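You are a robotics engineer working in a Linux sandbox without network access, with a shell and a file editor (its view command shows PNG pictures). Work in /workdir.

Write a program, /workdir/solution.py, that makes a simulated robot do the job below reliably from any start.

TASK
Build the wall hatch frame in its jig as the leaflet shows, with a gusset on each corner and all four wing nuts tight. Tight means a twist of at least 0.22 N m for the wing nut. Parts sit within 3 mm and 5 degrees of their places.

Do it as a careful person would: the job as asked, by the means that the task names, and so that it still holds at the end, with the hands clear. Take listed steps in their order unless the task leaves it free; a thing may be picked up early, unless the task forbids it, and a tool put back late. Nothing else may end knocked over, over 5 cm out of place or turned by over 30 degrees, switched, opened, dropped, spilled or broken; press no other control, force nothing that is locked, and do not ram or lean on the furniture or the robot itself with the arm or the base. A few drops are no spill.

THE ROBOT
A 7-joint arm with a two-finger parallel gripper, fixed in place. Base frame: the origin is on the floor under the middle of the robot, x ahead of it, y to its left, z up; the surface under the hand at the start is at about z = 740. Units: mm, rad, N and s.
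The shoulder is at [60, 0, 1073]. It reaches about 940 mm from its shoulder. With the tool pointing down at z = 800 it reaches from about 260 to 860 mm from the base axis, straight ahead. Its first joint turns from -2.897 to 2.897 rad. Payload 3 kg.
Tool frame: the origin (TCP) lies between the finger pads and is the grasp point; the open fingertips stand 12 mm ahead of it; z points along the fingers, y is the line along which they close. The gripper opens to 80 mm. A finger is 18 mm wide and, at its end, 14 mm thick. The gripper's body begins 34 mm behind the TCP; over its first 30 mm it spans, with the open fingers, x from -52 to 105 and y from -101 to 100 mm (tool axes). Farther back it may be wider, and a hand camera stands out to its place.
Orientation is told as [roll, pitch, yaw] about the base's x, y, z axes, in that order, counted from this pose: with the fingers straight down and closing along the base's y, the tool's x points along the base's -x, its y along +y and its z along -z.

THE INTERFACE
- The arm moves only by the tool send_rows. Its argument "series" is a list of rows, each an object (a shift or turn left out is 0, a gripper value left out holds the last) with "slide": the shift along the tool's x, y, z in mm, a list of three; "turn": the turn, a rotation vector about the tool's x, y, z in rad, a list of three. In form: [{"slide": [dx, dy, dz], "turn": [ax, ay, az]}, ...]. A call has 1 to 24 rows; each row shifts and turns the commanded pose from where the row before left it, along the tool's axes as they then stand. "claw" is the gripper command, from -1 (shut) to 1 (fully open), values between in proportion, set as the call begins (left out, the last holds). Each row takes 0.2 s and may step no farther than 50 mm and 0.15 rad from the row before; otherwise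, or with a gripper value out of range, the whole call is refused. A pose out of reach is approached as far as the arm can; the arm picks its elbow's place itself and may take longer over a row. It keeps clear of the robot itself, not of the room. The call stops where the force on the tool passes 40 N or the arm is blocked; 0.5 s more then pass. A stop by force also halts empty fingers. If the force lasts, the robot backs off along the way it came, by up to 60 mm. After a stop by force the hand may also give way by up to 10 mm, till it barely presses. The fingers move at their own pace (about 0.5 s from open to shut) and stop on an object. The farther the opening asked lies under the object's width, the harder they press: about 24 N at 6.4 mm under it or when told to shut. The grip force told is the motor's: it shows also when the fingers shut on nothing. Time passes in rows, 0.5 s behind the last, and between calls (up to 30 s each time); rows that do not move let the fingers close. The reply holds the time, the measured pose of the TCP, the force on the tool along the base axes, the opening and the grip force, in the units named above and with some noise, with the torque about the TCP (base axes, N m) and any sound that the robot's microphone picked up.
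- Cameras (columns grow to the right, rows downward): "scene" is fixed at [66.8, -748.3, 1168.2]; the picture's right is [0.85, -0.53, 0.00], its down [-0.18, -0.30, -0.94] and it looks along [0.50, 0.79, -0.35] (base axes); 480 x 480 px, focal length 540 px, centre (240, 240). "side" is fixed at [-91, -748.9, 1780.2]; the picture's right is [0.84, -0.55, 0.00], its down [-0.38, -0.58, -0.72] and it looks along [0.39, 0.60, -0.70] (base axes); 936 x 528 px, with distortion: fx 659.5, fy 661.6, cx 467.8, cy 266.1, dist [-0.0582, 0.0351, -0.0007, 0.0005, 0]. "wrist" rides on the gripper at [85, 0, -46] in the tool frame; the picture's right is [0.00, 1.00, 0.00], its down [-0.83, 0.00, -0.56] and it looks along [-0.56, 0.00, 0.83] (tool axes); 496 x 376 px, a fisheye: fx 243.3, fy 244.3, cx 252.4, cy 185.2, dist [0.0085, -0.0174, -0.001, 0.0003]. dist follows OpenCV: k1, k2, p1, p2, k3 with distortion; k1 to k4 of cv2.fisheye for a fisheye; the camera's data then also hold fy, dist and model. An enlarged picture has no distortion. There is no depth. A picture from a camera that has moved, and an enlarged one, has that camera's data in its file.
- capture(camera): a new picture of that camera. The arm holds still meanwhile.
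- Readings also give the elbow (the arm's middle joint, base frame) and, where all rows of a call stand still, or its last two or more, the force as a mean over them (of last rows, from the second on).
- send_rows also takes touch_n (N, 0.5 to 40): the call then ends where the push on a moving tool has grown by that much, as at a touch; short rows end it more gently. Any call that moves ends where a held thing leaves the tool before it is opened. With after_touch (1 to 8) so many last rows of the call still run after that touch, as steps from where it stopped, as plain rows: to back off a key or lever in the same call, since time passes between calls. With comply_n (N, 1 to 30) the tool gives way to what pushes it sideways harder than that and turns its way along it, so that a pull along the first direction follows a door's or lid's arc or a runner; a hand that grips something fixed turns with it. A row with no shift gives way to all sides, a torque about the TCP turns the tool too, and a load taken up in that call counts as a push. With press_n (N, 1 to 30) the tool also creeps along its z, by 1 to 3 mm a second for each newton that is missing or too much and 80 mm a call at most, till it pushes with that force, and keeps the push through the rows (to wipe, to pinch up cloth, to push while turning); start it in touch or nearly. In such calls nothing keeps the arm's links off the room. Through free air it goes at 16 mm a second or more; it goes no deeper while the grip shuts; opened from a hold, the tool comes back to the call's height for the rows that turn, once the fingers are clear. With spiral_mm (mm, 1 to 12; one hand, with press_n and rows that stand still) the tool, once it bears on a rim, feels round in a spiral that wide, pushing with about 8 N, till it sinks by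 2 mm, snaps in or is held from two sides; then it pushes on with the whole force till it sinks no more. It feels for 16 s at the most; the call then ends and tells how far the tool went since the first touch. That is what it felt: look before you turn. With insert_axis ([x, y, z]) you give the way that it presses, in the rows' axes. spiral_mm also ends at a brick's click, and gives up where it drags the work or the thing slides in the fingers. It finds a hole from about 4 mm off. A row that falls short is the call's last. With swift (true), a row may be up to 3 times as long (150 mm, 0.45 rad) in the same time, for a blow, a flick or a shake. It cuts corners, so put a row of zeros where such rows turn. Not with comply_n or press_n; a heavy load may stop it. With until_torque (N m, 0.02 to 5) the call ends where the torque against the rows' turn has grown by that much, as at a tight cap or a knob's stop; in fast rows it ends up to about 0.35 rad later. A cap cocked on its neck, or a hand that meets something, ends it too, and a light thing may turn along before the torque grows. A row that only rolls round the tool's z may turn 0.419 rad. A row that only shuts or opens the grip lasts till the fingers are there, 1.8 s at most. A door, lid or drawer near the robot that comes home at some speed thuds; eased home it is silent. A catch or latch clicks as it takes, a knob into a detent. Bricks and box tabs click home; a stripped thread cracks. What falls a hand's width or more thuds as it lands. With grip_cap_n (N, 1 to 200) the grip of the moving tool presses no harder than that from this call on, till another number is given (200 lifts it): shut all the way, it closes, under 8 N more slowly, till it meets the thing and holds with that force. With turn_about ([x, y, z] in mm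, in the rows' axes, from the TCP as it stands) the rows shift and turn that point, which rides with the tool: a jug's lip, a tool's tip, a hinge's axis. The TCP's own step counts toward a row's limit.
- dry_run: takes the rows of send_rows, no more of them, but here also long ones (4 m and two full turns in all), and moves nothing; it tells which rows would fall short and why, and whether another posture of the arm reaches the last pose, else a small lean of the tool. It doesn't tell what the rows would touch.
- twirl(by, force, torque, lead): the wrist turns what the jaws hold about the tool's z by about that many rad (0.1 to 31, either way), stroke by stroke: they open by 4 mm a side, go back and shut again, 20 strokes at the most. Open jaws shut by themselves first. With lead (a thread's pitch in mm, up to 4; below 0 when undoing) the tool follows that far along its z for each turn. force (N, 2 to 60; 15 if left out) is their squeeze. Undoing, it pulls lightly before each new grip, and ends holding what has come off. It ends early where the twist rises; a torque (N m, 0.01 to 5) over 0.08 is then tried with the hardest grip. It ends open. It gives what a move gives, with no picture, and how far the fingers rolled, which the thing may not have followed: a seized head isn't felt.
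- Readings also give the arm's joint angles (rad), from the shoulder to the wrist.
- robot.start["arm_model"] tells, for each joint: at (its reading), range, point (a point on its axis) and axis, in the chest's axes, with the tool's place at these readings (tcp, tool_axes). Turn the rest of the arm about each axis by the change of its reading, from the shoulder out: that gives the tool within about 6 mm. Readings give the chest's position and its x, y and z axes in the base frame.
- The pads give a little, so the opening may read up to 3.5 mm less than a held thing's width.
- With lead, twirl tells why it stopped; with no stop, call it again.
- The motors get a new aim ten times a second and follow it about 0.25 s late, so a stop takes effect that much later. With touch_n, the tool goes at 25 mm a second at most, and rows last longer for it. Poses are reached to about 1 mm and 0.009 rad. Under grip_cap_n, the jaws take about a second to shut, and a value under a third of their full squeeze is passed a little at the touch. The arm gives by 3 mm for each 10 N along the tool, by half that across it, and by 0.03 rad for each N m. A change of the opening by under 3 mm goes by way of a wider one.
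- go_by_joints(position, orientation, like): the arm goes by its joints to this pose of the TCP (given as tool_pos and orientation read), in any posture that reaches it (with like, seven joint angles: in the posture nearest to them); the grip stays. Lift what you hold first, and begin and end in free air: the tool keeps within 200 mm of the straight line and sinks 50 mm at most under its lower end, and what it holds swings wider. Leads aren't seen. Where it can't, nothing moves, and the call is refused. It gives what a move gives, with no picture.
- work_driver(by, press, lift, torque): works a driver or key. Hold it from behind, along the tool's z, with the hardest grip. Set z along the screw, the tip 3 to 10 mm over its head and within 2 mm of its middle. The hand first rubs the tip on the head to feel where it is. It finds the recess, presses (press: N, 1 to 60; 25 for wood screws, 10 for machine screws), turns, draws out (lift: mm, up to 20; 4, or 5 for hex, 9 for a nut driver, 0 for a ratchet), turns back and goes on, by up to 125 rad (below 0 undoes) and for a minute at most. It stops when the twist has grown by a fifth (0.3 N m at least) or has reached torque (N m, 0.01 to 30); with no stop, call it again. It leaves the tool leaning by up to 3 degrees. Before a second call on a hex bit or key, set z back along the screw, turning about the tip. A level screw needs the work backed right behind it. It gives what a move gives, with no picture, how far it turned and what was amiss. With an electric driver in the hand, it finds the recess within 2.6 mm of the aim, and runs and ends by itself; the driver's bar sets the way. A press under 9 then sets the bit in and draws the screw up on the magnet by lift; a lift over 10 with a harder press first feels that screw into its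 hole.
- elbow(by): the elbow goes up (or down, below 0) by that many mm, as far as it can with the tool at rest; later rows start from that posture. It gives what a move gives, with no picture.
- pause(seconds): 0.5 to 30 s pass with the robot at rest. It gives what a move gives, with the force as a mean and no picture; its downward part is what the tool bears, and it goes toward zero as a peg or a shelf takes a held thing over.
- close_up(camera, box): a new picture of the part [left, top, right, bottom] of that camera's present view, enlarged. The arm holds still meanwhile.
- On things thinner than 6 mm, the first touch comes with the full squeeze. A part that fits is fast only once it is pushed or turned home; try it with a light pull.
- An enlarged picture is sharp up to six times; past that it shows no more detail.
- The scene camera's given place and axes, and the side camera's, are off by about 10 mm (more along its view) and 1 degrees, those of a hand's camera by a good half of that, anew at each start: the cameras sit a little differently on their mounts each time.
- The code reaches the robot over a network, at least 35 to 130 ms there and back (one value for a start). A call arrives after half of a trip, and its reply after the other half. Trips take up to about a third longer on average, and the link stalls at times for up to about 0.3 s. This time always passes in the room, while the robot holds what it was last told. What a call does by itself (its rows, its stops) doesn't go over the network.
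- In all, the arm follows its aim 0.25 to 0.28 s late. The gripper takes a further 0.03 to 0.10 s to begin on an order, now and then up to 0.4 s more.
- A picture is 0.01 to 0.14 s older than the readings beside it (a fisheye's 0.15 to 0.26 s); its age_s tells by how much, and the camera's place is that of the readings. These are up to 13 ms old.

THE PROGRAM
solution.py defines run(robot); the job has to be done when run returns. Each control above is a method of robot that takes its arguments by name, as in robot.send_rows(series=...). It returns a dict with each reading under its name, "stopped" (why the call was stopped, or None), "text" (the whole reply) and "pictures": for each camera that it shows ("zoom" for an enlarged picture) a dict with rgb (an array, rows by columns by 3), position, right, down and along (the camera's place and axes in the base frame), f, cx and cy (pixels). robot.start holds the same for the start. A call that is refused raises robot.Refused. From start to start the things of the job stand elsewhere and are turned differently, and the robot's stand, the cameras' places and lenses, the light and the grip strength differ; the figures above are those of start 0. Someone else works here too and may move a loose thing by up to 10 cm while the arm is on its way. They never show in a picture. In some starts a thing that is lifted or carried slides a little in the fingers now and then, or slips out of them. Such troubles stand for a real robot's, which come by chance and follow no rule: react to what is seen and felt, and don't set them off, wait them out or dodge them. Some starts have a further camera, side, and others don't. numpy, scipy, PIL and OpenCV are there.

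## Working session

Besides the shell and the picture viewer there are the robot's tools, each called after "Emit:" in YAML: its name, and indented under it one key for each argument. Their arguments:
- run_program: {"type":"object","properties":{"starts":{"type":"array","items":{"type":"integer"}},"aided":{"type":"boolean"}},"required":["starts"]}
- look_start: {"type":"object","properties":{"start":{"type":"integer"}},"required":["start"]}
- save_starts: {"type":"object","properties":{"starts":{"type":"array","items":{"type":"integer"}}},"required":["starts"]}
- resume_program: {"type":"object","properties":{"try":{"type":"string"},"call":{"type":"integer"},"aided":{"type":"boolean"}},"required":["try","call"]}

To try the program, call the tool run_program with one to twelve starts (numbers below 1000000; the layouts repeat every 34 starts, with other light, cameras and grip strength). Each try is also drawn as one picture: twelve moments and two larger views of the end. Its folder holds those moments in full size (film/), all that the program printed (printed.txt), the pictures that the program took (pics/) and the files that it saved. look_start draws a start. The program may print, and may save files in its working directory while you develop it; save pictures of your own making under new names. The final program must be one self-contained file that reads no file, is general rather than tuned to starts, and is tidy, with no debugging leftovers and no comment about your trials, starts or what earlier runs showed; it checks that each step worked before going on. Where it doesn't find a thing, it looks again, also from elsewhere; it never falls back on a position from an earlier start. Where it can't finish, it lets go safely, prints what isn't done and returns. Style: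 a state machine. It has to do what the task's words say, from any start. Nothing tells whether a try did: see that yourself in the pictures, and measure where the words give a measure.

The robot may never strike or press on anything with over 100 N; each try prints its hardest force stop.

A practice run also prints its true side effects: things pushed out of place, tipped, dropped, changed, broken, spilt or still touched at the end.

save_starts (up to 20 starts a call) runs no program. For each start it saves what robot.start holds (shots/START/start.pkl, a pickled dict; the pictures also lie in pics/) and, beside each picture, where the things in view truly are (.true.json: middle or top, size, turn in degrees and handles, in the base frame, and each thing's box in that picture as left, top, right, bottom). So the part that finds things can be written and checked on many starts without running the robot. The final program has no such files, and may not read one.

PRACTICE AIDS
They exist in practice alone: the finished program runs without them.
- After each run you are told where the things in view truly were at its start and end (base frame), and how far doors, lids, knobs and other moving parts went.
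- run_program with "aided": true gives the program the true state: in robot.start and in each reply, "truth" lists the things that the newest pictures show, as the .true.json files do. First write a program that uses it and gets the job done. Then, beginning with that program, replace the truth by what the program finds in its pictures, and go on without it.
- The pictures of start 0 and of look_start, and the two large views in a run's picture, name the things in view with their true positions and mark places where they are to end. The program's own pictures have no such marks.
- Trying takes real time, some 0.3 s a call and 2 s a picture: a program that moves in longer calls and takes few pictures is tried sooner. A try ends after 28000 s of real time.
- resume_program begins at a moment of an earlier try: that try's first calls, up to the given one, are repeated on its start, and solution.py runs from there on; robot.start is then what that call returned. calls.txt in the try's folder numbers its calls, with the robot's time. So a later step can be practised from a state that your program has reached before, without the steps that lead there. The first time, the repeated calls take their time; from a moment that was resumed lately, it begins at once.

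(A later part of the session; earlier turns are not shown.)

```bash
cd /workdir/dev; cat src/60_job.py
```

```text
# ---------------------------------------------------------------- the job

FIRM = np.array([3, 0.7, 0.1, 0.001, 0.01, 0.001])         # how a part can lie between the pads otherwise than thought
SLID = np.array([10, 0.1, 5, 0.001, 0.3, 0.001])
SEATED = np.array([0.4, 0.4, 0.01, 1e-5, 1e-5, 0.003])     # how a part of the frame can
RISEN = np.array([1, 1, 3, 0.02, 0.03, 0.02])
FINE = (1.5, 1, 0.8)
NUDGES = (0, 0), (0, 0), (0, .9), (0, -.9), (1.3, 0), (-1.3, 0)
PIVOT_TORQUE = 170.                                        # N mm that the pads bear without letting a part tilt
TIGHT = 0.4                                                # N m, with a margin over the 0.22 asked for
PUSH_POINTS = {RAIL: [(-70, 0, 0), (70, 0, 0)], END_STUD: [(-30, 0, 0), (30, 0, 0)], INNER_STUD: [(-75, 0, 0), (75, 0, 0)],
               BLOCK: [(-15, 0, 0), (15, 0, 0)], GUSSET: [(5, 5, 0)]}
WINGS_FREE = 43.                                           # the opening that lets a nut's wings pass
MOST_SETBACKS, MOST_PLANS, MOST_SEARCHES = 15, 60, 14


class Job:
    """The state machine: each state is a method that gives the next one.  A Setback in any state leads to `recover`."""

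    def __init__(self, robot):
        self.arm = Arm(robot)
        self.jig = self.world = self.white = self.plan = None
        self.held = None                     # the pose of the part in the hand, in the tool frame
        self.setbacks = self.plans_made = self.searches_made = self.attempt = self.searches = 0
        self.rims, self.proven, self.risen = [], [], []
        self.inspected = RAIL                # the kind of part whose turn it was at the last inspection

    def step(self, state):
        try:
            return state()
        except Setback as setback:
            print(f'{state.__name__}: {setback}')
            self.setbacks += 1
            return self.recover if self.setbacks < MOST_SETBACKS else self.stop

    def run(self, state):
        while state:
            state = self.step(state)

    # ---- moving and looking

    def travel(self, goal, **options):
        arm, world, legs = self.arm, self.world, [[goal]]
        if world:
            load = boxes() if self.held is None else moved(self.held, self.plan.part.kind.bulk)
            legs = world.legs(arm.pose, world.route(arm.pose, goal, load, self.plan.part if len(load) else None)[0])
        for leg in legs:
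            if arm.move(*leg, **options):
                raise Setback('the hand was stopped on its way')
            if world and world.cramped(leg[-1]) and not (arm.loaded and leg is legs[-1]):
                arm.raise_elbow()

    def view_of(self, point, distance, tilt, turn=0.):
        self.travel(looking_at(point, distance, bearing(point) + turn, tilt, self.arm.mount), claw=1)
        return self.arm.look()

    def jig_views(self):
        return [self.view_of(self.jig[:3, 3], 300, tilt, turn) for turn, tilt in ((PI, 0.6), (PI / 2, 0.5), (-PI / 2, 0.7), (0, 0.45))]

    def bench_views(self, aside=0.):
        points = carry(self.jig, [(x + aside, y, -PLATE) for x, y in BENCH_LOOKS])
        return [self.view_of(point, 400, np.clip((norm((point - SHOULDER)[:2]) - 360) / 570, 0, 0.7)) for point in points]

    def look_at(self, part):
        return self.arm.look(170 if part.kind.radius > 90 else 110, part.pose[:3, 3])

    def rate_from_here(self, part, **options):
        """Fits the part's pose to a new picture; gives the merit."""
        part.pose, merit = rate(part.kind, part.pose, [self.look_at(part)], self.world.occluders(part), self.white, **options)
        return merit

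    def closer_views(self, views, kind, T):
        """Enlarged pictures of a place, from where the three nearest of these views were taken."""
        middle, closer = carry(T, kind.inside.mean(0)), []
        for view in sorted((view for view in views if view.shows(middle)), key=lambda view: norm(view.eye - middle))[:3]:
            self.travel(view.tool)
            closer.append(self.arm.look(int(min(135, 35 + 0.7 * kind.radius)), middle))
        return closer

    def find_stray(self, kind, views):
        """Tells whether a missing part of that kind has been found."""
        found = [self.world.confirm(kind, T, self.closer_views(views, kind, T), self.white)
                 for T in self.world.guesses(kind, views, self.white)]
        T, merit = max(found, key=second, default=(None, 0))
        if merit > 0.4:
            self.world.add_stray(kind, T)
        return merit > 0.4

    def look_in_hand(self):
        """Finds how the part lies between the pads.  Gives the view and the share of the part's edges that fit.
        The pads centre the part: if it seems to lie to one side, the camera does."""
        arm, part, tool = self.arm, self.plan.part, self.arm.pose
        view, others = arm.look(135 if part.kind.radius > 20 else 80, tool[:3, 3]), self.world.occluders(part)
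        play = self.plan.grip.spot.play * np.array([0, 0, 0, 0, 0, 0.1])
        T, share = fit(part.kind.shape, tool @ self.held, [view], others, FIRM + play, tool, FINE)
        centring = pose((0, (self.held - inv(tool) @ T)[1, 3], 0))
        self.held = centring @ inv(tool) @ T
        if share > 0.75:
            arm.mount = centring @ arm.mount
            view.set_mount(arm.mount)
        else:
            slid = max((fit(part.kind.shape, tool @ pose((x, 0, z), (0, pitch, 0)) @ self.held, [view], others, SLID, tool)
                        for x in (0, -5, 5) for z in (0, 6) for pitch in (0, -.2, .2)), key=second)
            if slid[1] > share + 0.08:
                self.held, share = inv(tool) @ slid[0], slid[1]
        part.pose = tool @ self.held
        return view, share

    def let_go(self, opening):
        self.arm.open(opening)
        self.held = None

    # ---- states: finding things

    def find_jig(self):
        guesses = [T[:3, 3] for T in jig_guesses(self.arm.robot.start['pictures'].values())]
        for point in guesses + [carry(flat(0, 0, TABLE_Z, turn), (560, 0, 0)) for turn in (0, 0.4, 0.8, -0.4, -0.8)]:
            seen = find_cleats(self.view_of(point, 400, 0.35))
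            if seen:
                self.jig = seen[0]
                return self.survey
        print('The jig is not in sight.')
        return self.stop

    def survey(self):
        views = self.jig_views() + self.bench_views()
        jig, mount, share = calibrate(views, self.jig, self.arm.mount)
        if share < 0.4:
            raise Setback('the pictures of the jig do not agree')
        self.jig, self.arm.mount, self.white = jig, mount, plate_tint(views, jig)
        self.world = World(jig, find_leaflet(views, jig @ flat(0, 0, -PLATE), self.white)[0])
        for kind in BLOCK, GUSSET, END_STUD, RAIL, INNER_STUD, NUT:
            self.world.take_stock(kind, views, self.white)
        return self.choose

    def search(self):
        """Looks over the bench again, each time from other places, for what has moved or is missing."""
        world = self.world
        self.searches_made += 1
        if self.searches_made > MOST_SEARCHES:
            return self.finish
        views = self.bench_views(aside=(0, 50, -30)[self.searches])
        for part in world.loose():
            part.pose, merit = rate(part.kind, part.pose, views, world.occluders(part), self.white)
            if merit < 0.4:
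                world.strike_off(part)
        for kind in KINDS:
            while world.missing(kind) and self.find_stray(kind, views):
                pass
        self.searches = (self.searches + 1) * any(map(world.missing, KINDS)) % 3
        if self.searches:
            return self.search
        return self.choose if not world.free_slots() or world.loose(world.free_slots()[0].kind) else self.finish

    def choose(self):
        world, self.plan = self.world, None
        kind = world.free_slots()[0].kind if world.free_slots() else None
        self.plans_made += 1
        if self.plans_made > MOST_PLANS:
            return self.finish
        if kind is not self.inspected:
            self.inspected = kind
            return self.inspect
        if kind is None:
            return self.next_nut
        if not world.loose(kind):
            return self.search
        self.plan = next(filter(None, world.plans()), None)
        if self.plan is None:
            print(f'No {kind.name} can be got at.')
            return self.finish
        return self.approach

    # ---- states: fetching a part

    def approach(self):
        plan, part = self.plan, self.plan.part
        self.world.misses.append(part.pose @ plan.grip.tool)
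        self.travel(self.world.hover(part.pose @ plan.grip.tool), claw=claw_for(plan.opening))
        self.world.misses.pop()
        if self.rate_from_here(part) < 0.4:
            raise Setback(f'the {part.kind.name} is not where it was')
        return self.tip_up if isinstance(plan.grip, Tipping) else self.grasp

    def tip_up(self):
        arm, way, part = self.arm, self.plan.grip, self.plan.part
        T = self.world.settled(part.kind, part.pose)
        over = shifted(T @ way.tool, 8 * UP)
        if arm.move(over, step=10, touch_n=4):
            raise Setback(f'the hand touched something on its way down to the {part.kind.name}')
        arm.settle(over, 0.7)
        arm.lower(over[2, 3] - 9, step=2, touch_n=2.5)
        arm.move(*[T @ tool for tool in (*way.arc, way.clear_of_it)])
        arm.move(shifted(arm.pose, 60 * UP), step=15)
        self.world.strike_off(part)
        return self.search

    def grasp(self):
        arm, grip, part = self.arm, self.plan.grip, self.plan.part
        tool = part.pose @ grip.tool
        tips = corners(moved(tool, finger_boxes(self.plan.opening)))[:, 2].min()
        over = shifted(tool, UP * (corners(moved(part.pose, part.kind.bulk))[:, 2].max() - tips + 4))
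        self.world.misses.append(tool)
        for goal, within in (over, 0.8 if grip.width > 70 else 1.5), (tool, 1.5):
            if arm.move(goal, step=10, touch_n=4):
                raise Setback(f'the hand touched something on its way down to the {part.kind.name}')
            arm.settle(goal, within)
        arm.shut()
        miss = inv(arm.pose) @ tool
        self.held = pose(miss[:3, 3] * (1, 0, 1), turn_of(miss) * (0, 1, 0)) @ inv(grip.hold)
        allowed = 0.6 * grip.width if part.toppled() else min(2.5, grip.width / 2)
        if abs(arm.width - grip.width + 0.7) > allowed or (self.plan.slot and self.look_in_hand()[1] < 0.42):
            self.let_go(self.plan.opening)
            raise Setback(f'the fingers did not get the {part.kind.name} as meant')
        self.world.misses.pop()
        arm.loaded = True
        return self.bring

    def bring(self):
        plan, self.attempt = self.plan, 0
        self.rims = JOINTS[plan.part.kind].rims if plan.slot else [14]
        if plan.slot and plan.part.kind is NUT:
            plan.goal = plan.goal @ flat(0, 0, 0, stroke_end(plan.goal) + PI - tool_angles(plan.goal @ inv(self.held))[0])
        self.travel(shifted(plan.goal @ inv(self.held), UP * (self.rims[0] + 8)))
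        return self.aim if plan.slot else self.set_down

    def set_down(self):
        arm, plan, part = self.arm, self.plan, self.plan.part
        if not part.toppled():
            self.look_in_hand()
        tool = plan.goal @ inv(self.held)
        arm.move(shifted(tool, 10 * UP), step=10, touch_n=3)
        arm.lower(tool[2, 3] - 10, step=2, touch_n=3)
        self.let_go(plan.grip.width + 16)
        part.pose, part.in_reach = plan.goal, not part.toppled()
        arm.move(shifted(arm.pose, 60 * UP))
        if part.toppled() or self.rate_from_here(part) < 0.4:
            self.world.strike_off(part)
            return self.search
        return self.choose

    # ---- states: fitting a part

    def home(self):
        """The tool's pose when the part in the hand is in its place."""
        return self.world.seat(self.plan.part.kind, self.plan.goal) @ flat(*NUDGES[self.attempt], 0) @ inv(self.held)

    def try_again(self, why):
        """Draws the part back over the edge that it has to pass."""
        self.arm.lower(self.home()[2, 3] + self.rims[0] + 4, step=4)
        if self.attempt + 1 == len(NUDGES):
            raise Setback(f'the {self.plan.part.kind.name} {why}')
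        self.attempt += 1
        return self.aim

    def aim(self):
        world, part = self.world, self.plan.part
        view, share = self.look_in_hand()
        if share < 0.42:
            raise Setback(f'the {part.kind.name} has moved in the fingers')
        for mate in {world.mate(part.kind, end) for end in carry(self.plan.goal, JOINTS[part.kind].ends)} - {None}:
            T, share = fit(mate.kind.shape, mate.pose, [view], world.occluders(mate), SEATED, reaches=FINE)
            if share > 0.5:
                mate.pose = T
        return self.start_thread if part.kind is NUT else self.enter

    def wiggle(self, radius, push):
        joint, home = JOINTS[self.plan.part.kind], self.home()
        middle = carry(home @ self.held, joint.ends.mean(0))
        self.arm.wiggle(home, middle, radius, 0.5 * radius / joint.lever, push)

    def enter(self):
        arm, joint, home = self.arm, JOINTS[self.plan.part.kind], self.home()
        rim = home[2, 3] + self.rims[0]
        push = np.clip(PIVOT_TORQUE / norm(carry(self.held, joint.ends)[:, :2], axis=1).max(), 1.3, 4)
        arm.settle(shifted(home, UP * (self.rims[0] + 3)), 0.6, joint.lever)
        arm.lower(rim - 5, step=2, touch_n=min(push, 2.2))
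        for radius in 0.6, 1.1, 1.6, 2.2:
            if arm.pose[2, 3] > rim - 3.5:
                self.wiggle(radius, push)
        if arm.pose[2, 3] > rim - 3.5:
            return self.try_again('does not go in')
        ahead = [height for height in self.rims if home[2, 3] + height - 3.5 < arm.pose[2, 3]]
        self.rims = ahead or self.rims[-1:]
        return self.enter if ahead else self.press

    def press(self):
        arm, z = self.arm, self.home()[2, 3]
        arm.lower(z - 1.5, step=3, touch_n=8, comply_n=1.5)
        for push in 4, 8:
            if arm.pose[2, 3] > z + 1.2:
                self.wiggle(0.6, push)
        return self.release if arm.pose[2, 3] < z + 1.7 else self.try_again('does not go home')

    def release(self):
        part = self.plan.part
        self.let_go(self.plan.grip.width + 9)
        self.world.add_to_frame(self.plan)
        self.arm.move(shifted(self.arm.pose, 60 * UP))
        return self.choose if self.rate_from_here(part, reaches=(2, *FINE)) > 0.4 else self.inspect

    def inspect(self):
        """Looks the frame over from four sides, for parts that stand proud or are gone."""
        world, views = self.world, self.jig_views()
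        self.plan, self.risen = None, []
        for part in [part for part in world.parts if part.slot]:
            T, merit = rate(part.kind, part.pose, views, world.occluders(part), self.white, freedom=RISEN, reaches=(3, 2, *FINE))
            if merit < 0.2:
                world.strike_off(part)
                raise Setback(f'one {part.kind.name} is not in its place')
            if part.kind is not NUT and (carry(T, part.kind.body) - carry(part.meant, part.kind.body))[:, 2].max() > 2:
                self.risen.append(part)
        return self.push_home

    def push_home(self):
        """Pushes the parts that stand proud down with the shut fingers."""
        if not self.risen:
            return self.choose
        part = self.risen.pop(0)
        top = carry(part.pose, (0, 0, part.kind.body[:, 2].max()))
        for end in carry(part.pose, PUSH_POINTS[part.kind]):
            tool = tool_pose((*end[:2], top[2] + 12), bearing(end))
            self.travel(shifted(tool, 10 * UP), claw=-1)
            self.arm.lower(tool[2, 3] - 4, step=2, touch_n=8)
            self.arm.lower(tool[2, 3] + 10)
        return self.push_home

    # ---- states: the wing nuts

    def start_thread(self):
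        """Half a turn with a light push; then a light pull must meet the weight of the frame."""
        arm, home = self.arm, self.home()
        arm.settle(shifted(home, UP * (self.rims[0] + 3)), 0.5, 0)
        hanging = arm.force[2]
        arm.lower(home[2, 3] + 3, step=2, touch_n=2.5)
        if self.attempt:
            self.wiggle(1, 3)
        turning = [row(self.held @ flat(0, 0, 0, -0.149) @ inv(self.held))] * 21
        arm.rows(turning + [STILL] * 3, press_n=3, insert_axis=(-self.held[:3, 2]).tolist())
        z = arm.pose[2, 3]
        arm.lower(z + 3.5, step=2)
        if arm.force[2] > hanging - 0.8 and not 1 < home[2, 3] + self.rims[0] - z < 3:
            return self.try_again('does not catch its thread')
        arm.lower(z, step=2)
        self.let_go(WINGS_FREE)
        self.world.add_to_frame(self.plan)
        arm.settle(self.nut_grip(self.plan.part, wrist_yaw(arm.pose)), 2, 0)
        return self.tighten

    def nut_grip(self, nut, yaw):
        return tool_pose(carry(self.world.seat(NUT, nut.meant), USUAL_GRIPS[NUT][0].hold[:3, 3]), yaw)

    def stroke_start(self, nut, wings):
        """The tool's pose at the start of a stroke, with the pads along wings that have that yaw."""
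        least = stroke_end(nut.meant) + 0.6
        return self.nut_grip(nut, least + (wings - least) % PI)

    def tighten(self):
        """Half turns by the hub; near the end the wings bear on the pads, and the twist is read at rest."""
        arm, nut = self.arm, self.plan.part
        end = stroke_end(nut.meant)
        for _ in range(20):
            start = self.stroke_start(nut, wrist_yaw(arm.pose))
            arm.roll(wrist_yaw(arm.pose) - wrist_yaw(start), claw=claw_for(WINGS_FREE))
            arm.settle(start, 0.8, 0)
            if arm.roll(wrist_yaw(arm.pose) - end, claw=-1, until_torque=0.2):
                while arm.torque[2] < TIGHT and wrist_yaw(arm.pose) > end - 0.3:
                    arm.roll(0.09)
            if arm.width < 8:
                arm.open(WINGS_FREE)
                self.world.strike_off(nut)
                raise Setback('the wing nut is not on its bolt')
            if arm.torque[2] >= TIGHT:
                break
        else:
            print('One wing nut does not get tight.')
        arm.open(WINGS_FREE)
        arm.move(shifted(arm.pose, 30 * UP))
        view, at = self.look_at(nut), self.world.seat(NUT, nut.meant)[:3, 3]
        nut.pose, _ = max((fit(NUT.shape, flat(*at, wrist_yaw(arm.pose) + lag), [view], reaches=FINE) for lag in (0, .2, .4, .6)),
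                          key=second)
        return self.choose

    def next_nut(self):
        """When all is built, tries each nut once more: the frame may have settled under it."""
        slot = next((slot for slot in self.world.slots if slot.kind is NUT and slot not in self.proven), None)
        if slot is None:
            return self.finish
        self.proven.append(slot)
        self.plan = Plan(slot.part, None, WINGS_FREE, slot.part.meant, slot, 0)
        start = self.stroke_start(slot.part, yaw_of(slot.part.pose))
        self.travel(shifted(start, 20 * UP), claw=claw_for(WINGS_FREE))
        self.arm.move(start, step=10, touch_n=4)
        return self.tighten

    # ---- states: trouble and the end

    def recover(self):
        """Puts down what the hand still holds; else looks for the part again."""
        plan, world = self.plan, self.world
        if world is None:
            return self.find_jig
        if self.arm.loaded:
            goal = world.parking(plan.part, plan.grip.spot.rest, inv(self.held), plan.grip.width)
            plan.slot, plan.goal = None, plan.origin if goal is None else goal
            return self.bring
        self.held = None
        self.arm.rise(50)
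        if plan and plan.part in world.loose():
            world.strike_off(plan.part)
        return self.search

    def finish(self):
        self.view_of(self.jig[:3, 3], 330, 0.4)
        return self.stop

    def stop(self):
        """Lets go of whatever is still held, low over what is under it, and tells what is not done."""
        if self.arm.loaded:
            self.arm.loaded = False
            self.arm.lower(TABLE_Z + 14, step=5, touch_n=3)
            self.arm.open(self.arm.width + 16)
            self.arm.move(shifted(self.arm.pose, 100 * UP))
        for kind in KINDS:
            left = len(self.world.free_slots(kind)) if self.world else kind.count
            if left:
                print(f'Not done: {left} x {kind.name}.')


def stroke_end(T):
    """The tool's yaw at the end of a half turn that keeps the camera on the robot's side of this place."""
    return bearing(T[:3, 3]) + 0.2 - PI / 2


def run(robot):
    job = Job(robot)
    job.run(job.find_jig)
```

```bash
cd /workdir/dev; cat src/50_plan.py
```

```text
# ---------------------------------------------------------------- planning: grips, places, and room for the hand

FRONT_EDGE = -244
BENCH_SPAN = (-425, 500, FRONT_EDGE, 370)          # where parts may lie, in the jig's axes
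BENCH_LOOKS = (-90, -120), (-270, -120), (-270, 140), (-90, 140), (110, 140), (310, 140), (310, -120), (110, -120)
FURNITURE = boxes((-423, 900, FRONT_EDGE, 450, -60, -2), (-900, 900, 450, 500, 0, 800),              # bench, wall
                  (-515, -455, -170, -80, -100, 800), (-900, -452, -170, 450, 330, 370))       # the rack beside it
CLUTTER = boxes((430, 551, 15, 126, 0, 74), (452, 528, -17, 100, 75, 76),                      # printer, its label
                (428, 472, -141, -69, 0, 30), (507, 554, -151, -69, 0, 32),                    # two cartons
                (545, 900, 190, 450, 0, 270))                                                  # the next job's leaflet
CARRY_HEIGHT = PLATE + BOLT_TOP + 9          # of a carried part's underside, over the bench


class Slot:
    """A part's place in the jig and the poses in which it fits."""

    def __init__(self, kind, at, yaws):
        self.kind, self.poses = kind, [flat(*at, yaw) for yaw in yaws]
        self.part = None


class Joint:
    """How a kind of part goes in: the parts that it joins, where it does, and at what heights over its place
    it has to pass an edge of theirs."""

    def __init__(self, mates, ends, rims, aside=0.):
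        self.mates, self.ends, self.rims, self.aside = mates, np.array(ends, float), rims, aside
        self.lever = max(END_X - DOWEL_X, norm(self.ends[1] - self.ends[0]) / 2)


JOINTS = {RAIL: Joint((), [(-87, 0, 0), (87, 0, 0)], [10]),
          END_STUD: Joint((RAIL,), [(-RAIL_Y, 0, 0), (RAIL_Y, 0, 0)], [TALL, 19], aside=-0.3),
          INNER_STUD: Joint((RAIL,), [(-RAIL_Y, 0, 0), (RAIL_Y, 0, 0)], [TALL, 19]),
          BLOCK: Joint((END_STUD, INNER_STUD), [(-38.5, 0, 0), (38.5, 0, 0)], [26]),
          GUSSET: Joint((RAIL,), [GUSSET_HOLE] * 2, [BOLT_TOP - TALL, 8]),
          NUT: Joint((RAIL,), [(0, 0, 0)] * 2, [BOLT_TOP - TALL - GUSSET_THICK])}


def frame_slots():
    ends = [(a, b) for b in (1, -1) for a in SIGNS]
    gussets = []
    for a, b in ends:
        yaw = np.arctan2(b, a) + 3 * PI / 4
        gussets.append(Slot(GUSSET, (a * END_X, b * RAIL_Y, TALL) - carry(flat(0, 0, 0, yaw), GUSSET_HOLE), [yaw]))
    return ([Slot(RAIL, (0, s * RAIL_Y, 0), (0, PI)) for s in (1, -1)]
            + [Slot(END_STUD, (s * END_X, 0, 0), [s * PI / 2]) for s in SIGNS]
            + [Slot(INNER_STUD, (s * INNER_X, 0, 0), [-s * PI / 2]) for s in SIGNS]
            + [Slot(BLOCK, (x, y, 12), (0, PI)) for x, y in [(0, 0)] + [(a * 87, b * GROOVE_Y) for a, b in ends]]
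            + gussets
            + [Slot(NUT, (a * END_X, b * RAIL_Y, TALL + GUSSET_THICK), np.arange(8) * PI / 4) for a, b in ends])


class Spot:
    """Where the pads can meet a part at that rest: the place of their tips, their turn, the part's width there, how
    poor a hold that is, the most that each figure of a Grip's manner may be, the most lean for fitting, and how
    far the part can stay skewed between the shut pads."""

    def __init__(self, at, yaw, width, cost, limits, fitting_lean=-1., play=0., rest=np.eye(4)):
        self.at, self.yaw, self.width, self.cost, self.limits = at, yaw, width, cost, np.array(limits)
        self.fitting_lean, self.play, self.rest = fitting_lean, play, rest


def bar_spots(offsets, tips, limits):
    return [Spot((x, 0, tips), 0, 19, abs(x) / 20, limits, 0.5 if abs(x) < 60 else -1)
            for x in {s * x for x in offsets for s in SIGNS}]


BAR_LIMITS, GUSSET_LIMITS = (4, 10, .85, .7, .35), (4, 3, .85, .35, .3)
SPOTS = {RAIL: bar_spots((0, 20, 70, 86), 18, BAR_LIMITS),
         END_STUD: bar_spots((0, 12, 56, 70), 18, BAR_LIMITS),
         INNER_STUD: bar_spots([17], 18, (1, 10, .85, .3, .35)) + bar_spots((56, 70), 18, BAR_LIMITS),
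         BLOCK: bar_spots((0, 14, 27), 6, (6, 11, .85, .7, .5)) + [Spot((0, 0, 8), PI / 2, 77, 5, (3, 8, .85, 0, 0))],
         GUSSET: [Spot((-0.25, -12.5, 3), PI / 2, 49.5, 0, GUSSET_LIMITS, 0.5),
                  Spot((-12.5, -0.25, 3), 0, 49.5, 0, GUSSET_LIMITS, 0.5),
                  Spot((-5.9, -5.9, 3), -PI / 4, 54, 1, GUSSET_LIMITS, 0.5)],
         NUT: [Spot((0, 0, 2.5), 0, 13.6, 0, (2.5, 0.5, .85, .8, .25), 0, 0.5), Spot((0, 0, 8), PI / 2, 33, 2, (5, 3, .85, .2, .2)),
               *[Spot((x, 0, 6), 0, 3, 6, (1, 2, .6, .4, .25)) for x in (-17.5, 17.5)]]}


class Part:
    def __init__(self, kind, T):
        self.kind, self.pose = kind, T
        self.slot = self.meant = None
        self.in_reach = False                # known to stay so as the frame grows

    def toppled(self):
        return bool(self.kind.falls) and abs(roll_of(self.pose)) > 0.3

    def rest(self):
        return self.kind.rest(roll_of(self.pose) * self.toppled())

    def spots(self):
        """A toppled part is taken from above across whatever it shows to the pads."""
        if not self.toppled():
            return SPOTS[self.kind]
        width, height = self.kind.section(self.rest())
        if self.kind is NUT:
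            return [Spot((0, 7, 1.5), PI / 2, 33, 0, (3, 2, .5, .3, .3), rest=self.rest())]
        return [Spot((spot.at[0], 0, max(height / 2 - 9, 3)), 0, width, spot.cost, spot.limits * (1, .6, 1, .7, 1), rest=self.rest())
                for spot in SPOTS[self.kind] if spot.yaw == 0]


class Grip:
    """A way to hold a part at a spot.  `hold` is the tool's pose in the part's frame.  The manner is how far the pads
    are moved along and up, and how far the hand leans, is skewed and is rolled.  A skewed or rolled hand comes
    at `tool`, round a greater span, and squares the part as it shuts."""

    def __init__(self, spot, flip, manner):
        self.spot, self.flip, self.manner, self.width = spot, flip, np.array(manner, float), spot.width
        along, up, lean, skew, roll = manner
        turned = tool_pose((0, 0, 0), spot.yaw + flip, lean)
        side = np.cross(turned[:3, 1], UP)
        lowest = turned[:3, :3] @ (9 * np.clip(-2 * lean, -1, 1), 0, 12)          # toward the pads' lowest corner
        at = spot.at + side * along + UP * (abs(up) + 12 * np.cos(lean) + 9 * abs(np.sin(lean))) - lowest * (1, 1, 0)
        self.hold = inv(spot.rest) @ pose(at, np.clip(skew, -spot.play, spot.play) * UP) @ turned
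        self.tool = inv(spot.rest) @ pose(at, skew * UP) @ pose(turn=roll * side) @ turned
        self.span = spot.width / np.cos(skew) / np.cos(roll) + 22 * np.tan(abs(skew)) + 20 * np.tan(abs(roll))
        self.cost = spot.cost + abs(self.manner) @ (0.2, 0.25, 6, 5, 14)
        self.for_fitting = abs(lean) <= spot.fitting_lean


def grips_at(spots):
    manners = [np.array([0, up, lean, skew, 0]) for up in (0, 6) for lean in (0, .25, -.25, .5, -.5, .75, -.75)
               for skew in (0, .3, -.3, .6, -.6)]
    return sorted((Grip(spot, flip, manner) for spot in spots for flip in (0, PI) for manner in manners
                   if (abs(manner) <= spot.limits).all()), key=lambda grip: grip.cost)


USUAL_GRIPS = {kind: grips_at(spots) for kind, spots in SPOTS.items()}


class Tipping:
    """A way to roll a lying part over onto its next side: one fingertip presses on it just inside its upper edge,
    and follows the arc.  The tool's poses and the part's new pose are in the part's frame."""

    def __init__(self, kind, roll, x, flip):
        rest, side = kind.rest(roll), kind.rest(np.round(roll / (PI / 2)) * PI / 2)
        (width, height), past = kind.section(side), roll_of(rest @ inv(side))

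        def rolled(angle):
            edge = pose((0, -np.copysign(width / 2, angle), 0))
            return edge @ pose(turn=(angle, 0, 0)) @ inv(edge) @ side

        to_part, self.arc = inv(rolled(past)), []
        for angle in np.linspace(past, 1.4, 12):
            corner, inside = carry(rolled(angle) @ inv(side), [(x, y - width / 2, height - 1.2) for y in (0, 3)])
            self.arc.append(to_part @ tool_pose((x, inside[1] + WIDEST / 2, max(corner[2], inside[2]) + 12), flip))
        self.tool, self.clear_of_it = self.arc[0], to_part @ shifted(inv(to_part) @ self.arc[-1], (0, -4, 2))
        self.result = to_part @ rolled(PI / 2)


WIDEST, IMPOSSIBLE = 80.4, 100.


def pose_cost(tool, span, obstacles, margins=(8, 4), load=boxes()):
    """How awkward it is to bring the hand down to this pose round something so wide, and the opening to use.
    Over IMPOSSIBLE, the cost tells how much room or reach is lacking."""
    hard = max(strain(tool), strain(shifted(tool, 30 * UP)))
    body = min(gap(moved(shifted(tool, z * UP), HAND_BODY), obstacles, 10) for z in (0, 30, 60))
    body = min(body, gap(moved(tool, HAND_BODY), load, 10))
    wrist = min(gap(forearm_boxes(shifted(tool, z * UP)), obstacles) for z in (0, 75))
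    options = []
    for margin in margins:
        opening = min(span + 2 * margin, WIDEST)
        room = min(margin, gap(moved(tool, finger_boxes(opening)), obstacles, 10))
        lack = max(0, 23 * (hard - 1)) + max(0, 1.5 - body) + max(0, 2 - room) + max(0, 16 - wrist) / 2
        tight = max(0, 7 - body) / 2 + max(0, 6 - room) / 2 + max(0, 28 - wrist) / 2
        options.append((IMPOSSIBLE + lack if lack else 2 * hard + tight, opening))
    return min(options)


def leeway(T, load, obstacles):
    """Zero if the arm, the open hand and its load have room at this pose; else, below zero, how much is lacking."""
    hand = np.vstack([HAND_BODY, boxes((-10, 10, -62, 62, -34, 12)), load])
    return min(0, 8 * (1 - strain(T)), gap(moved(T, hand), obstacles, 10) - 4, (gap(forearm_boxes(T), obstacles) - 26) / 2)


class Plan:
    """How to take a part, and the pose to put it in: in a slot, or (with no slot) on the bench."""

    def __init__(self, part, grip, opening, goal, slot, cost):
        self.part, self.grip, self.opening, self.goal, self.slot, self.cost = part, grip, opening, goal, slot, cost
        self.origin = part.pose


class World:
    """What is known to be on the bench."""

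    def __init__(self, jig, leaflet):
        self.jig, self.bench = jig, jig @ flat(0, 0, -PLATE)
        self.clutter = np.vstack([moved(self.bench, CLUTTER), moved(leaflet, LEAFLET.bulk)])
        self.fixed = np.vstack([moved(self.bench, FURNITURE), moved(jig, JIG.solid), self.clutter])
        self.parts, self.slots = [], frame_slots()
        self.misses = []                     # tool poses at which a grasp has failed
        self.chance = np.random.default_rng(0)

    def obstacles(self, without=None):
        return np.vstack([self.fixed] + [moved(p.pose, p.kind.bulk) for p in self.parts if p is not without])

    def occluders(self, without=None):
        return np.vstack([moved(self.jig, JIG.solid)] + [moved(p.pose, p.kind.shape.solid) for p in self.parts if p is not without])

    def obstacles_later(self, part):
        """The obstacles as they will be when it is this part's turn."""
        rank = KINDS.index(part.kind)
        return np.vstack([self.fixed] + [moved(p.pose, p.kind.bulk) for p in self.loose() if KINDS.index(p.kind) > rank]
                         + [moved(self.jig @ s.poses[0], s.kind.bulk) for s in self.slots if KINDS.index(s.kind) <= rank])

    def loose(self, kind=None):
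        return [p for p in self.parts if p.slot is None and kind in (None, p.kind)]

    def free_slots(self, kind=None):
        return [slot for slot in self.slots if slot.part is None and kind in (None, slot.kind)]

    def missing(self, kind):
        return len(self.free_slots(kind)) - len(self.loose(kind))

    def room(self, kind, T):
        """How far a part at T is from the nearest thing; below zero it would be in it."""
        return gap(moved(T, kind.shape.solid), np.vstack([self.fixed[:1], self.occluders()]))

    def likeliest(self, kind, rest, views, white, height, most):
        poses = candidates(kind, rest, views, shifted(self.bench, height * UP), BENCH_SPAN, white)
        return list(islice((T for T in poses if self.room(kind, T) > -9), most))

    def take_stock(self, kind, views, white):
        """Adds the parts of the kind that stand upright on the bench."""
        found = [rate(kind, T, views, self.occluders(), white)
                 for T in self.likeliest(kind, np.eye(4), views, white, 0, kind.count + 5)]
        for T, merit in sorted(found, key=second, reverse=True):
            if merit > 0.3 and self.missing(kind) and self.room(kind, T) > -2.5:
                self.parts.append(Part(kind, T))

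    def breed(self, kind, poses, views, white, rounds):
        """Fits poses of a loose part to what is new in the views, and jolts the best of them, fewer each round."""
        others, middle = np.vstack([self.occluders(), self.clutter]), kind.inside.mean(0)
        views = [view.without([(JIG, self.jig)] + [(p.kind.shape, p.pose) for p in self.parts]) for view in views]

        def rated(T):
            T, merit = rate(kind, T, views, others, white, freedom=ANY_WAY, reaches=(6, 4, 2.5, 1.2), strict=True)
            on_clutter = hidden(self.clutter, carry(T, middle) - 999 * UP, carry(T, [middle]))[0]
            return T, merit / (1 + (self.room(kind, T) / 7) ** 4) * (not on_clutter)

        def jolted(T):
            turn = self.chance.normal(size=3) * (0.5, 6 / kind.radius, 3 / kind.radius)
            return T @ pose(middle + self.chance.normal(size=3) * (kind.radius / 12, 3, 3), turn) @ pose(-middle)

        found = list(map(rated, poses))
        for kept in rounds:
            found = [max([best] + [rated(jolted(best[0])) for _ in range(8)], key=second)
                     for best in sorted(found, key=second, reverse=True)[:kept]]
        return sorted(found, key=second, reverse=True)

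    def guesses(self, kind, views, white):
        """Where a missing part may be, lying in any way and on anything: up to three places."""
        poses = [T for roll in (0, *kind.falls) for height in (0, 12, 28, 50)
                 for T in self.likeliest(kind, kind.rest(roll), views, white, height, 3)]
        found, places = self.breed(kind, poses, views, white, (20, 14, 10, 8)), []
        for T, merit in found:
            if merit > 0.6 * found[0][1] > 0.1 and all(norm((T - U)[:3, 3]) > 60 for U in places):
                places.append(T)
        return places[:3]

    def confirm(self, kind, guess, views, white):
        """The pose and merit of a part near the guess in enlarged views; it may be turned any way round its middle."""
        middle = pose(kind.inside.mean(0))
        turns = [pose(turn=UP * yaw) @ pose(turn=(roll, 0, 0)) for roll in np.arange(4) * PI / 2
                 for yaw in np.arange(0, 2 * PI, PI if kind.radius > 35 else PI / 4)]
        return self.breed(kind, [guess @ middle @ turn @ inv(middle) for turn in turns], views, white, (6, 4, 3, 2, 2))[0]

    def add_stray(self, kind, T):
        if kind in TURNED_OVER and T[2, 2] < -0.7:
            T = T @ TURNED_OVER[kind]
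        part, settled = Part(kind, T), self.settled(kind, T)
        if settled is not None and not part.toppled():
            part.pose = settled
        self.parts.append(part)

    def settled(self, kind, T):
        """The pose close to T at which the part lies flat on the bench or the plate, or None."""
        rest, body = kind.nearest_rest(T), carry(T, kind.body)
        for level in self.bench[2, 3], self.jig[2, 3]:
            U = flat(0, 0, level, yaw_of(T @ inv(rest))) @ rest
            U = shifted(U, (body - carry(U, kind.body)).mean(0) * (1, 1, 0))
            if abs(body - carry(U, kind.body)).max() < 5:
                return U

    def add_to_frame(self, plan):
        part = plan.part
        part.pose, part.meant, part.slot, plan.slot.part = plan.goal, plan.goal, plan.slot, part

    def strike_off(self, part):
        """Forgets a part that is not where it was thought to be."""
        self.parts.remove(part)
        if part.slot:
            part.slot.part = None

    def mate(self, kind, point):
        """The part of the frame that one of this kind joins at that point."""
        return min((p for p in self.parts if p.slot and p.kind in JOINTS[kind].mates), default=None,
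                   key=lambda p: norm((abs(carry(inv(p.pose), point)[:2]) - (p.kind.radius, 0)).clip(0)))

    def seat(self, kind, T):
        """The pose T in the frame, moved as far as the parts that it joins lie off their own places."""
        ends = carry(T, JOINTS[kind].ends)
        one, other = (carry(mate.pose @ inv(mate.meant), end) - end if mate else np.zeros(3)
                       for end, mate in ((end, self.mate(kind, end)) for end in ends))
        along, middle = ends[1] - ends[0], ends.mean(0)
        turn = np.cross(along, other - one)[2] / (along @ along + 1)
        return pose(middle + (one + other) / 2 * (1, 1, 0), turn * UP) @ shifted(T, -middle) @ flat(0, JOINTS[kind].aside, 0)

    def take_cost(self, kind, T, grip, obstacles):
        """Cost and opening of a grip on a part at T.  It costs more if it has failed, or if it swings the part into something."""
        tool = T @ grip.tool
        cost, opening = pose_cost(tool, grip.span, obstacles, load=moved(T, kind.bulk))
        misses = sum(norm((tool - miss)[:3, 3]) + 50 * norm(turn_of(inv(miss) @ tool)) < 20 for miss in self.misses)
        swung = gap(moved(shifted(tool @ inv(grip.hold), 5 * UP), kind.bulk), obstacles, 1) if grip.manner[3] else 1
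        return cost + (grip.cost + 2 * misses + min(1 - swung, 12)) * (1 if cost < IMPOSSIBLE else 0.1), opening

    def easy_to_take(self, kind, T, obstacles, most):
        grips = itertools.takewhile(lambda grip: grip.cost < most, USUAL_GRIPS[kind])
        return any(self.take_cost(kind, T, grip, obstacles)[0] < most for grip in grips)

    def takes(self, part):
        """Cost, opening and grip of the ways to take a part: usual ones and, if all are poor, ones bred from them."""
        obstacles, chance = self.obstacles(part), self.chance

        def rated(grip):
            return *self.take_cost(part.kind, part.pose, grip, obstacles), grip

        def bred(takes, size):
            for _ in range(30):
                _, _, grip = takes[min(chance.geometric(0.4), len(takes)) - 1]
                step, limits = size * chance.normal(size=5) * (chance.random(5) < 0.7), grip.spot.limits
                takes.append(rated(Grip(grip.spot, grip.flip, np.clip(grip.manner + step * limits, -limits, limits))))
                takes.sort(key=first)
            return takes

        spots = part.spots()
        takes = sorted(map(rated, grips_at(spots)), key=first)
        if takes[0][0] > 7:
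            lines = [[take for take in takes if (take[2].spot, take[2].flip) == (spot, flip)]
                     for spot in spots for flip in (0, PI)]
            for size, kept in zip(np.geomspace(0.8, 0.03, 20), np.geomspace(14, 2, 20)):
                lines = sorted((bred(line, size) for line in lines), key=lambda line: line[0][0])[:round(kept)]
            takes = [line[0] for line in lines]
        return [take for take in takes if take[0] < IMPOSSIBLE]

    def best_slot(self, kind, hold, width, obstacles):
        """Cost, pose and slot of the easiest place for a part that is held so."""
        return min(((pose_cost(self.jig @ T @ hold, width, obstacles, [4])[0] + 0.01 * i, self.jig @ T, slot)
                    for i, slot in enumerate(self.free_slots(kind)) for T in slot.poses), key=first)

    def plan_fitting(self, part, most=8.):
        """The best way straight into a slot, or None."""
        best, obstacles = None, self.obstacles(part)
        for grip in USUAL_GRIPS[part.kind]:
            if grip.for_fitting and grip.cost + 1 < most:
                cost, opening = self.take_cost(part.kind, part.pose, grip, obstacles)
                if cost + 1 < most:
                    more, goal, slot = self.best_slot(part.kind, grip.hold, grip.width, obstacles)
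                    if cost + more < most:
                        best, most = Plan(part, grip, opening, goal, slot, cost + more), cost + more
        return best

    def tipping(self, kind, T, obstacles):
        """Cost and way of the easiest tipping of a part that lies flat at T."""
        ways = [Tipping(kind, roll_of(T), x * kind.radius, flip) for x in (0, -.2, .2) for flip in (0, PI)]
        return min(((max(pose_cost(T @ tool, WIDEST - 8, obstacles, [4])[0] for tool in (way.tool, way.clear_of_it))
                     + IMPOSSIBLE * (gap(moved(shifted(T @ way.result, 6 * UP), kind.bulk), obstacles) < 3) + 0.1 * i, way)
                    for i, way in enumerate(ways[:2] if kind is NUT else ways)), key=first)

    def plan_tipping(self, part):
        T = self.settled(part.kind, part.pose)
        if T is not None:
            cost, way = self.tipping(part.kind, T, self.obstacles(part))
            if cost < IMPOSSIBLE:
                return Plan(part, way, WIDEST, T @ way.result, None, cost)

    def parking(self, part, rest, hold, width):
        """A free place for a part that is held so, where it is easy to take or to tip up; or None."""
        kind, now, later = part.kind, self.obstacles(part), self.obstacles_later(part)
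        things = np.vstack([now, later])
        tops = corners(things)[:, 2].reshape(-1, 8).max(1) - self.bench[2, 3]
        lying = kind.rest(np.copysign(PI / 2, roll_of(rest))) if rest[2, 2] < 1 else None
        start = part.pose @ hold
        places = [*itertools.product(range(-330, 331, 30), range(-200, 131, 30), [0], np.arange(8) * PI / 4),
                  *itertools.product([0], (-20, 0, 20), [PLATE], (0, PI))]
        origin = inv(self.bench) @ part.pose @ inv(rest)
        places.sort(key=lambda place: norm(place[:2] - origin[:2, 3]) + 10 * abs(wrap(place[3] - yaw_of(origin))))
        for room, place in itertools.product((25, 10), places):
            frame = self.bench @ flat(*place)
            bulk = moved(frame @ rest, kind.bulk)
            if (gap(bulk, things[tops > place[2] + 1]) > room and carry(inv(self.bench), corners(bulk))[:, 1].min() > FRONT_EDGE + 25
                    and pose_cost(frame @ rest @ hold, width, now, [6])[0] < 3
                    and (self.easy_to_take(kind, frame, later, 1.2) if lying is None else
                         self.tipping(kind, frame @ lying, now)[0] < 3)
                    and self.route(start, frame @ rest @ hold, moved(inv(hold), kind.bulk), part)[1] > -2):
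                return frame @ rest

    def plan_parking(self, part):
        for cost, opening, grip in self.takes(part)[:3]:
            goal = self.parking(part, grip.spot.rest, grip.hold, grip.width)
            if goal is not None:
                return Plan(part, grip, opening, goal, None, cost)

    def plans(self):
        """What might be done next, the most pressing first: right what has toppled; fetch out what the growing
        frame would shut in; fit a part of the kind whose turn it is; move it, or a neighbour, to a better place."""
        kind = self.free_slots()[0].kind
        for part in filter(Part.toppled, self.loose()):
            yield self.plan_tipping(part) or self.plan_parking(part)
        upright = [part for part in self.loose() if not part.toppled()]
        for part in upright:
            part.in_reach = part.in_reach or self.easy_to_take(part.kind, part.pose, self.obstacles_later(part), 7)
            if not part.in_reach and gap(moved(part.pose, part.kind.bulk), moved(self.jig, JIG.solid), 100) < 100:
                yield self.plan_parking(part)
        yield min(filter(None, (self.plan_fitting(part) for part in upright if part.kind is kind)),
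                  key=lambda plan: plan.cost, default=None)
        near = [(min(gap(moved(p.pose, p.kind.bulk), moved(q.pose, q.kind.bulk), 60) for q in self.loose(kind)), p) for p in upright]
        yield from (self.plan_parking(part) for apart, part in sorted(near, key=first) if apart < 60)

    def hover(self, tool):
        """A pose over this one from which the camera sees what is to be gripped."""
        inward, obstacles = unit((self.jig[:3, 3] - tool[:3, 3]) * (1, 1, 0)), self.obstacles()
        return max((shifted(tool, UP * (self.bench[2, 3] + CARRY_HEIGHT + 22 + up - tool[2, 3]) + inward * back)
                    for back in (0, 20, 40, 70) for up in (0, 25)), key=lambda T: leeway(T, boxes(), obstacles))

    def route(self, start, goal, load, carried):
        """Poses that lead up from the start, across and down to the goal: the lowest and straightest that are clear.
        Also gives the leeway along them, less that at their ends."""
        obstacles, body = self.obstacles(carried), np.vstack([finger_boxes(0), load])

        def lifted(T, height, inward=(0, 0, 0)):
            lowest = corners(moved(T, body))[:, 2].min() - self.bench[2, 3]
            way = inward * unit((0, -60, 0) - carry(inv(self.bench), T[:3, 3]) * (1, 1, 0))
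            return shifted(T, UP * max(0, height - lowest) + self.bench[:3, :3] @ way)

        inwards = [np.array((x, y, 0)) for x, y in ((0, 0), (50, 50), (110, 110), (110, 0), (0, 130))]
        enough = min(leeway(lifted(T, 60), boxes(), obstacles) for T in (start, goal)) - 0.5
        best, most = None, -np.inf
        for more, near, far in sorted(itertools.product((0, 20, 60), inwards, inwards), key=lambda w: w[0] + norm(w[1]) + norm(w[2])):
            up, down = lifted(start, CARRY_HEIGHT + more, near), lifted(goal, CARRY_HEIGHT + more, far)
            path = [lifted(start, 60) if near.any() else up, up, down, lifted(goal, 60) if far.any() else down]
            least = 0
            for T in (T for a, b in zip(path, path[1:]) for T in between(a, b, 30)):
                least = min(least, leeway(T, load, obstacles))
                if least <= most:
                    break
            else:
                best, most = path + [goal], least
            if most > enough:
                break
        return [b for a, b in zip([start] + best, best) if not np.allclose(a, b, atol=0.01)] or [goal], most - enough

    def cramped(self, T):
        """Whether the forearm might meet something at this pose if the elbow has drifted."""
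        return gap(forearm_boxes(T), self.fixed, 70) < 70

    def legs(self, start, path):
        """The path, parted where it gets cramped."""
        for i, (a, b) in enumerate(zip([start] + path, path) if not self.cramped(start) else ()):
            for T in filter(self.cramped, between(a, b, 15)):
                return path[:i] + [T], path[i:]
        return [path]
```

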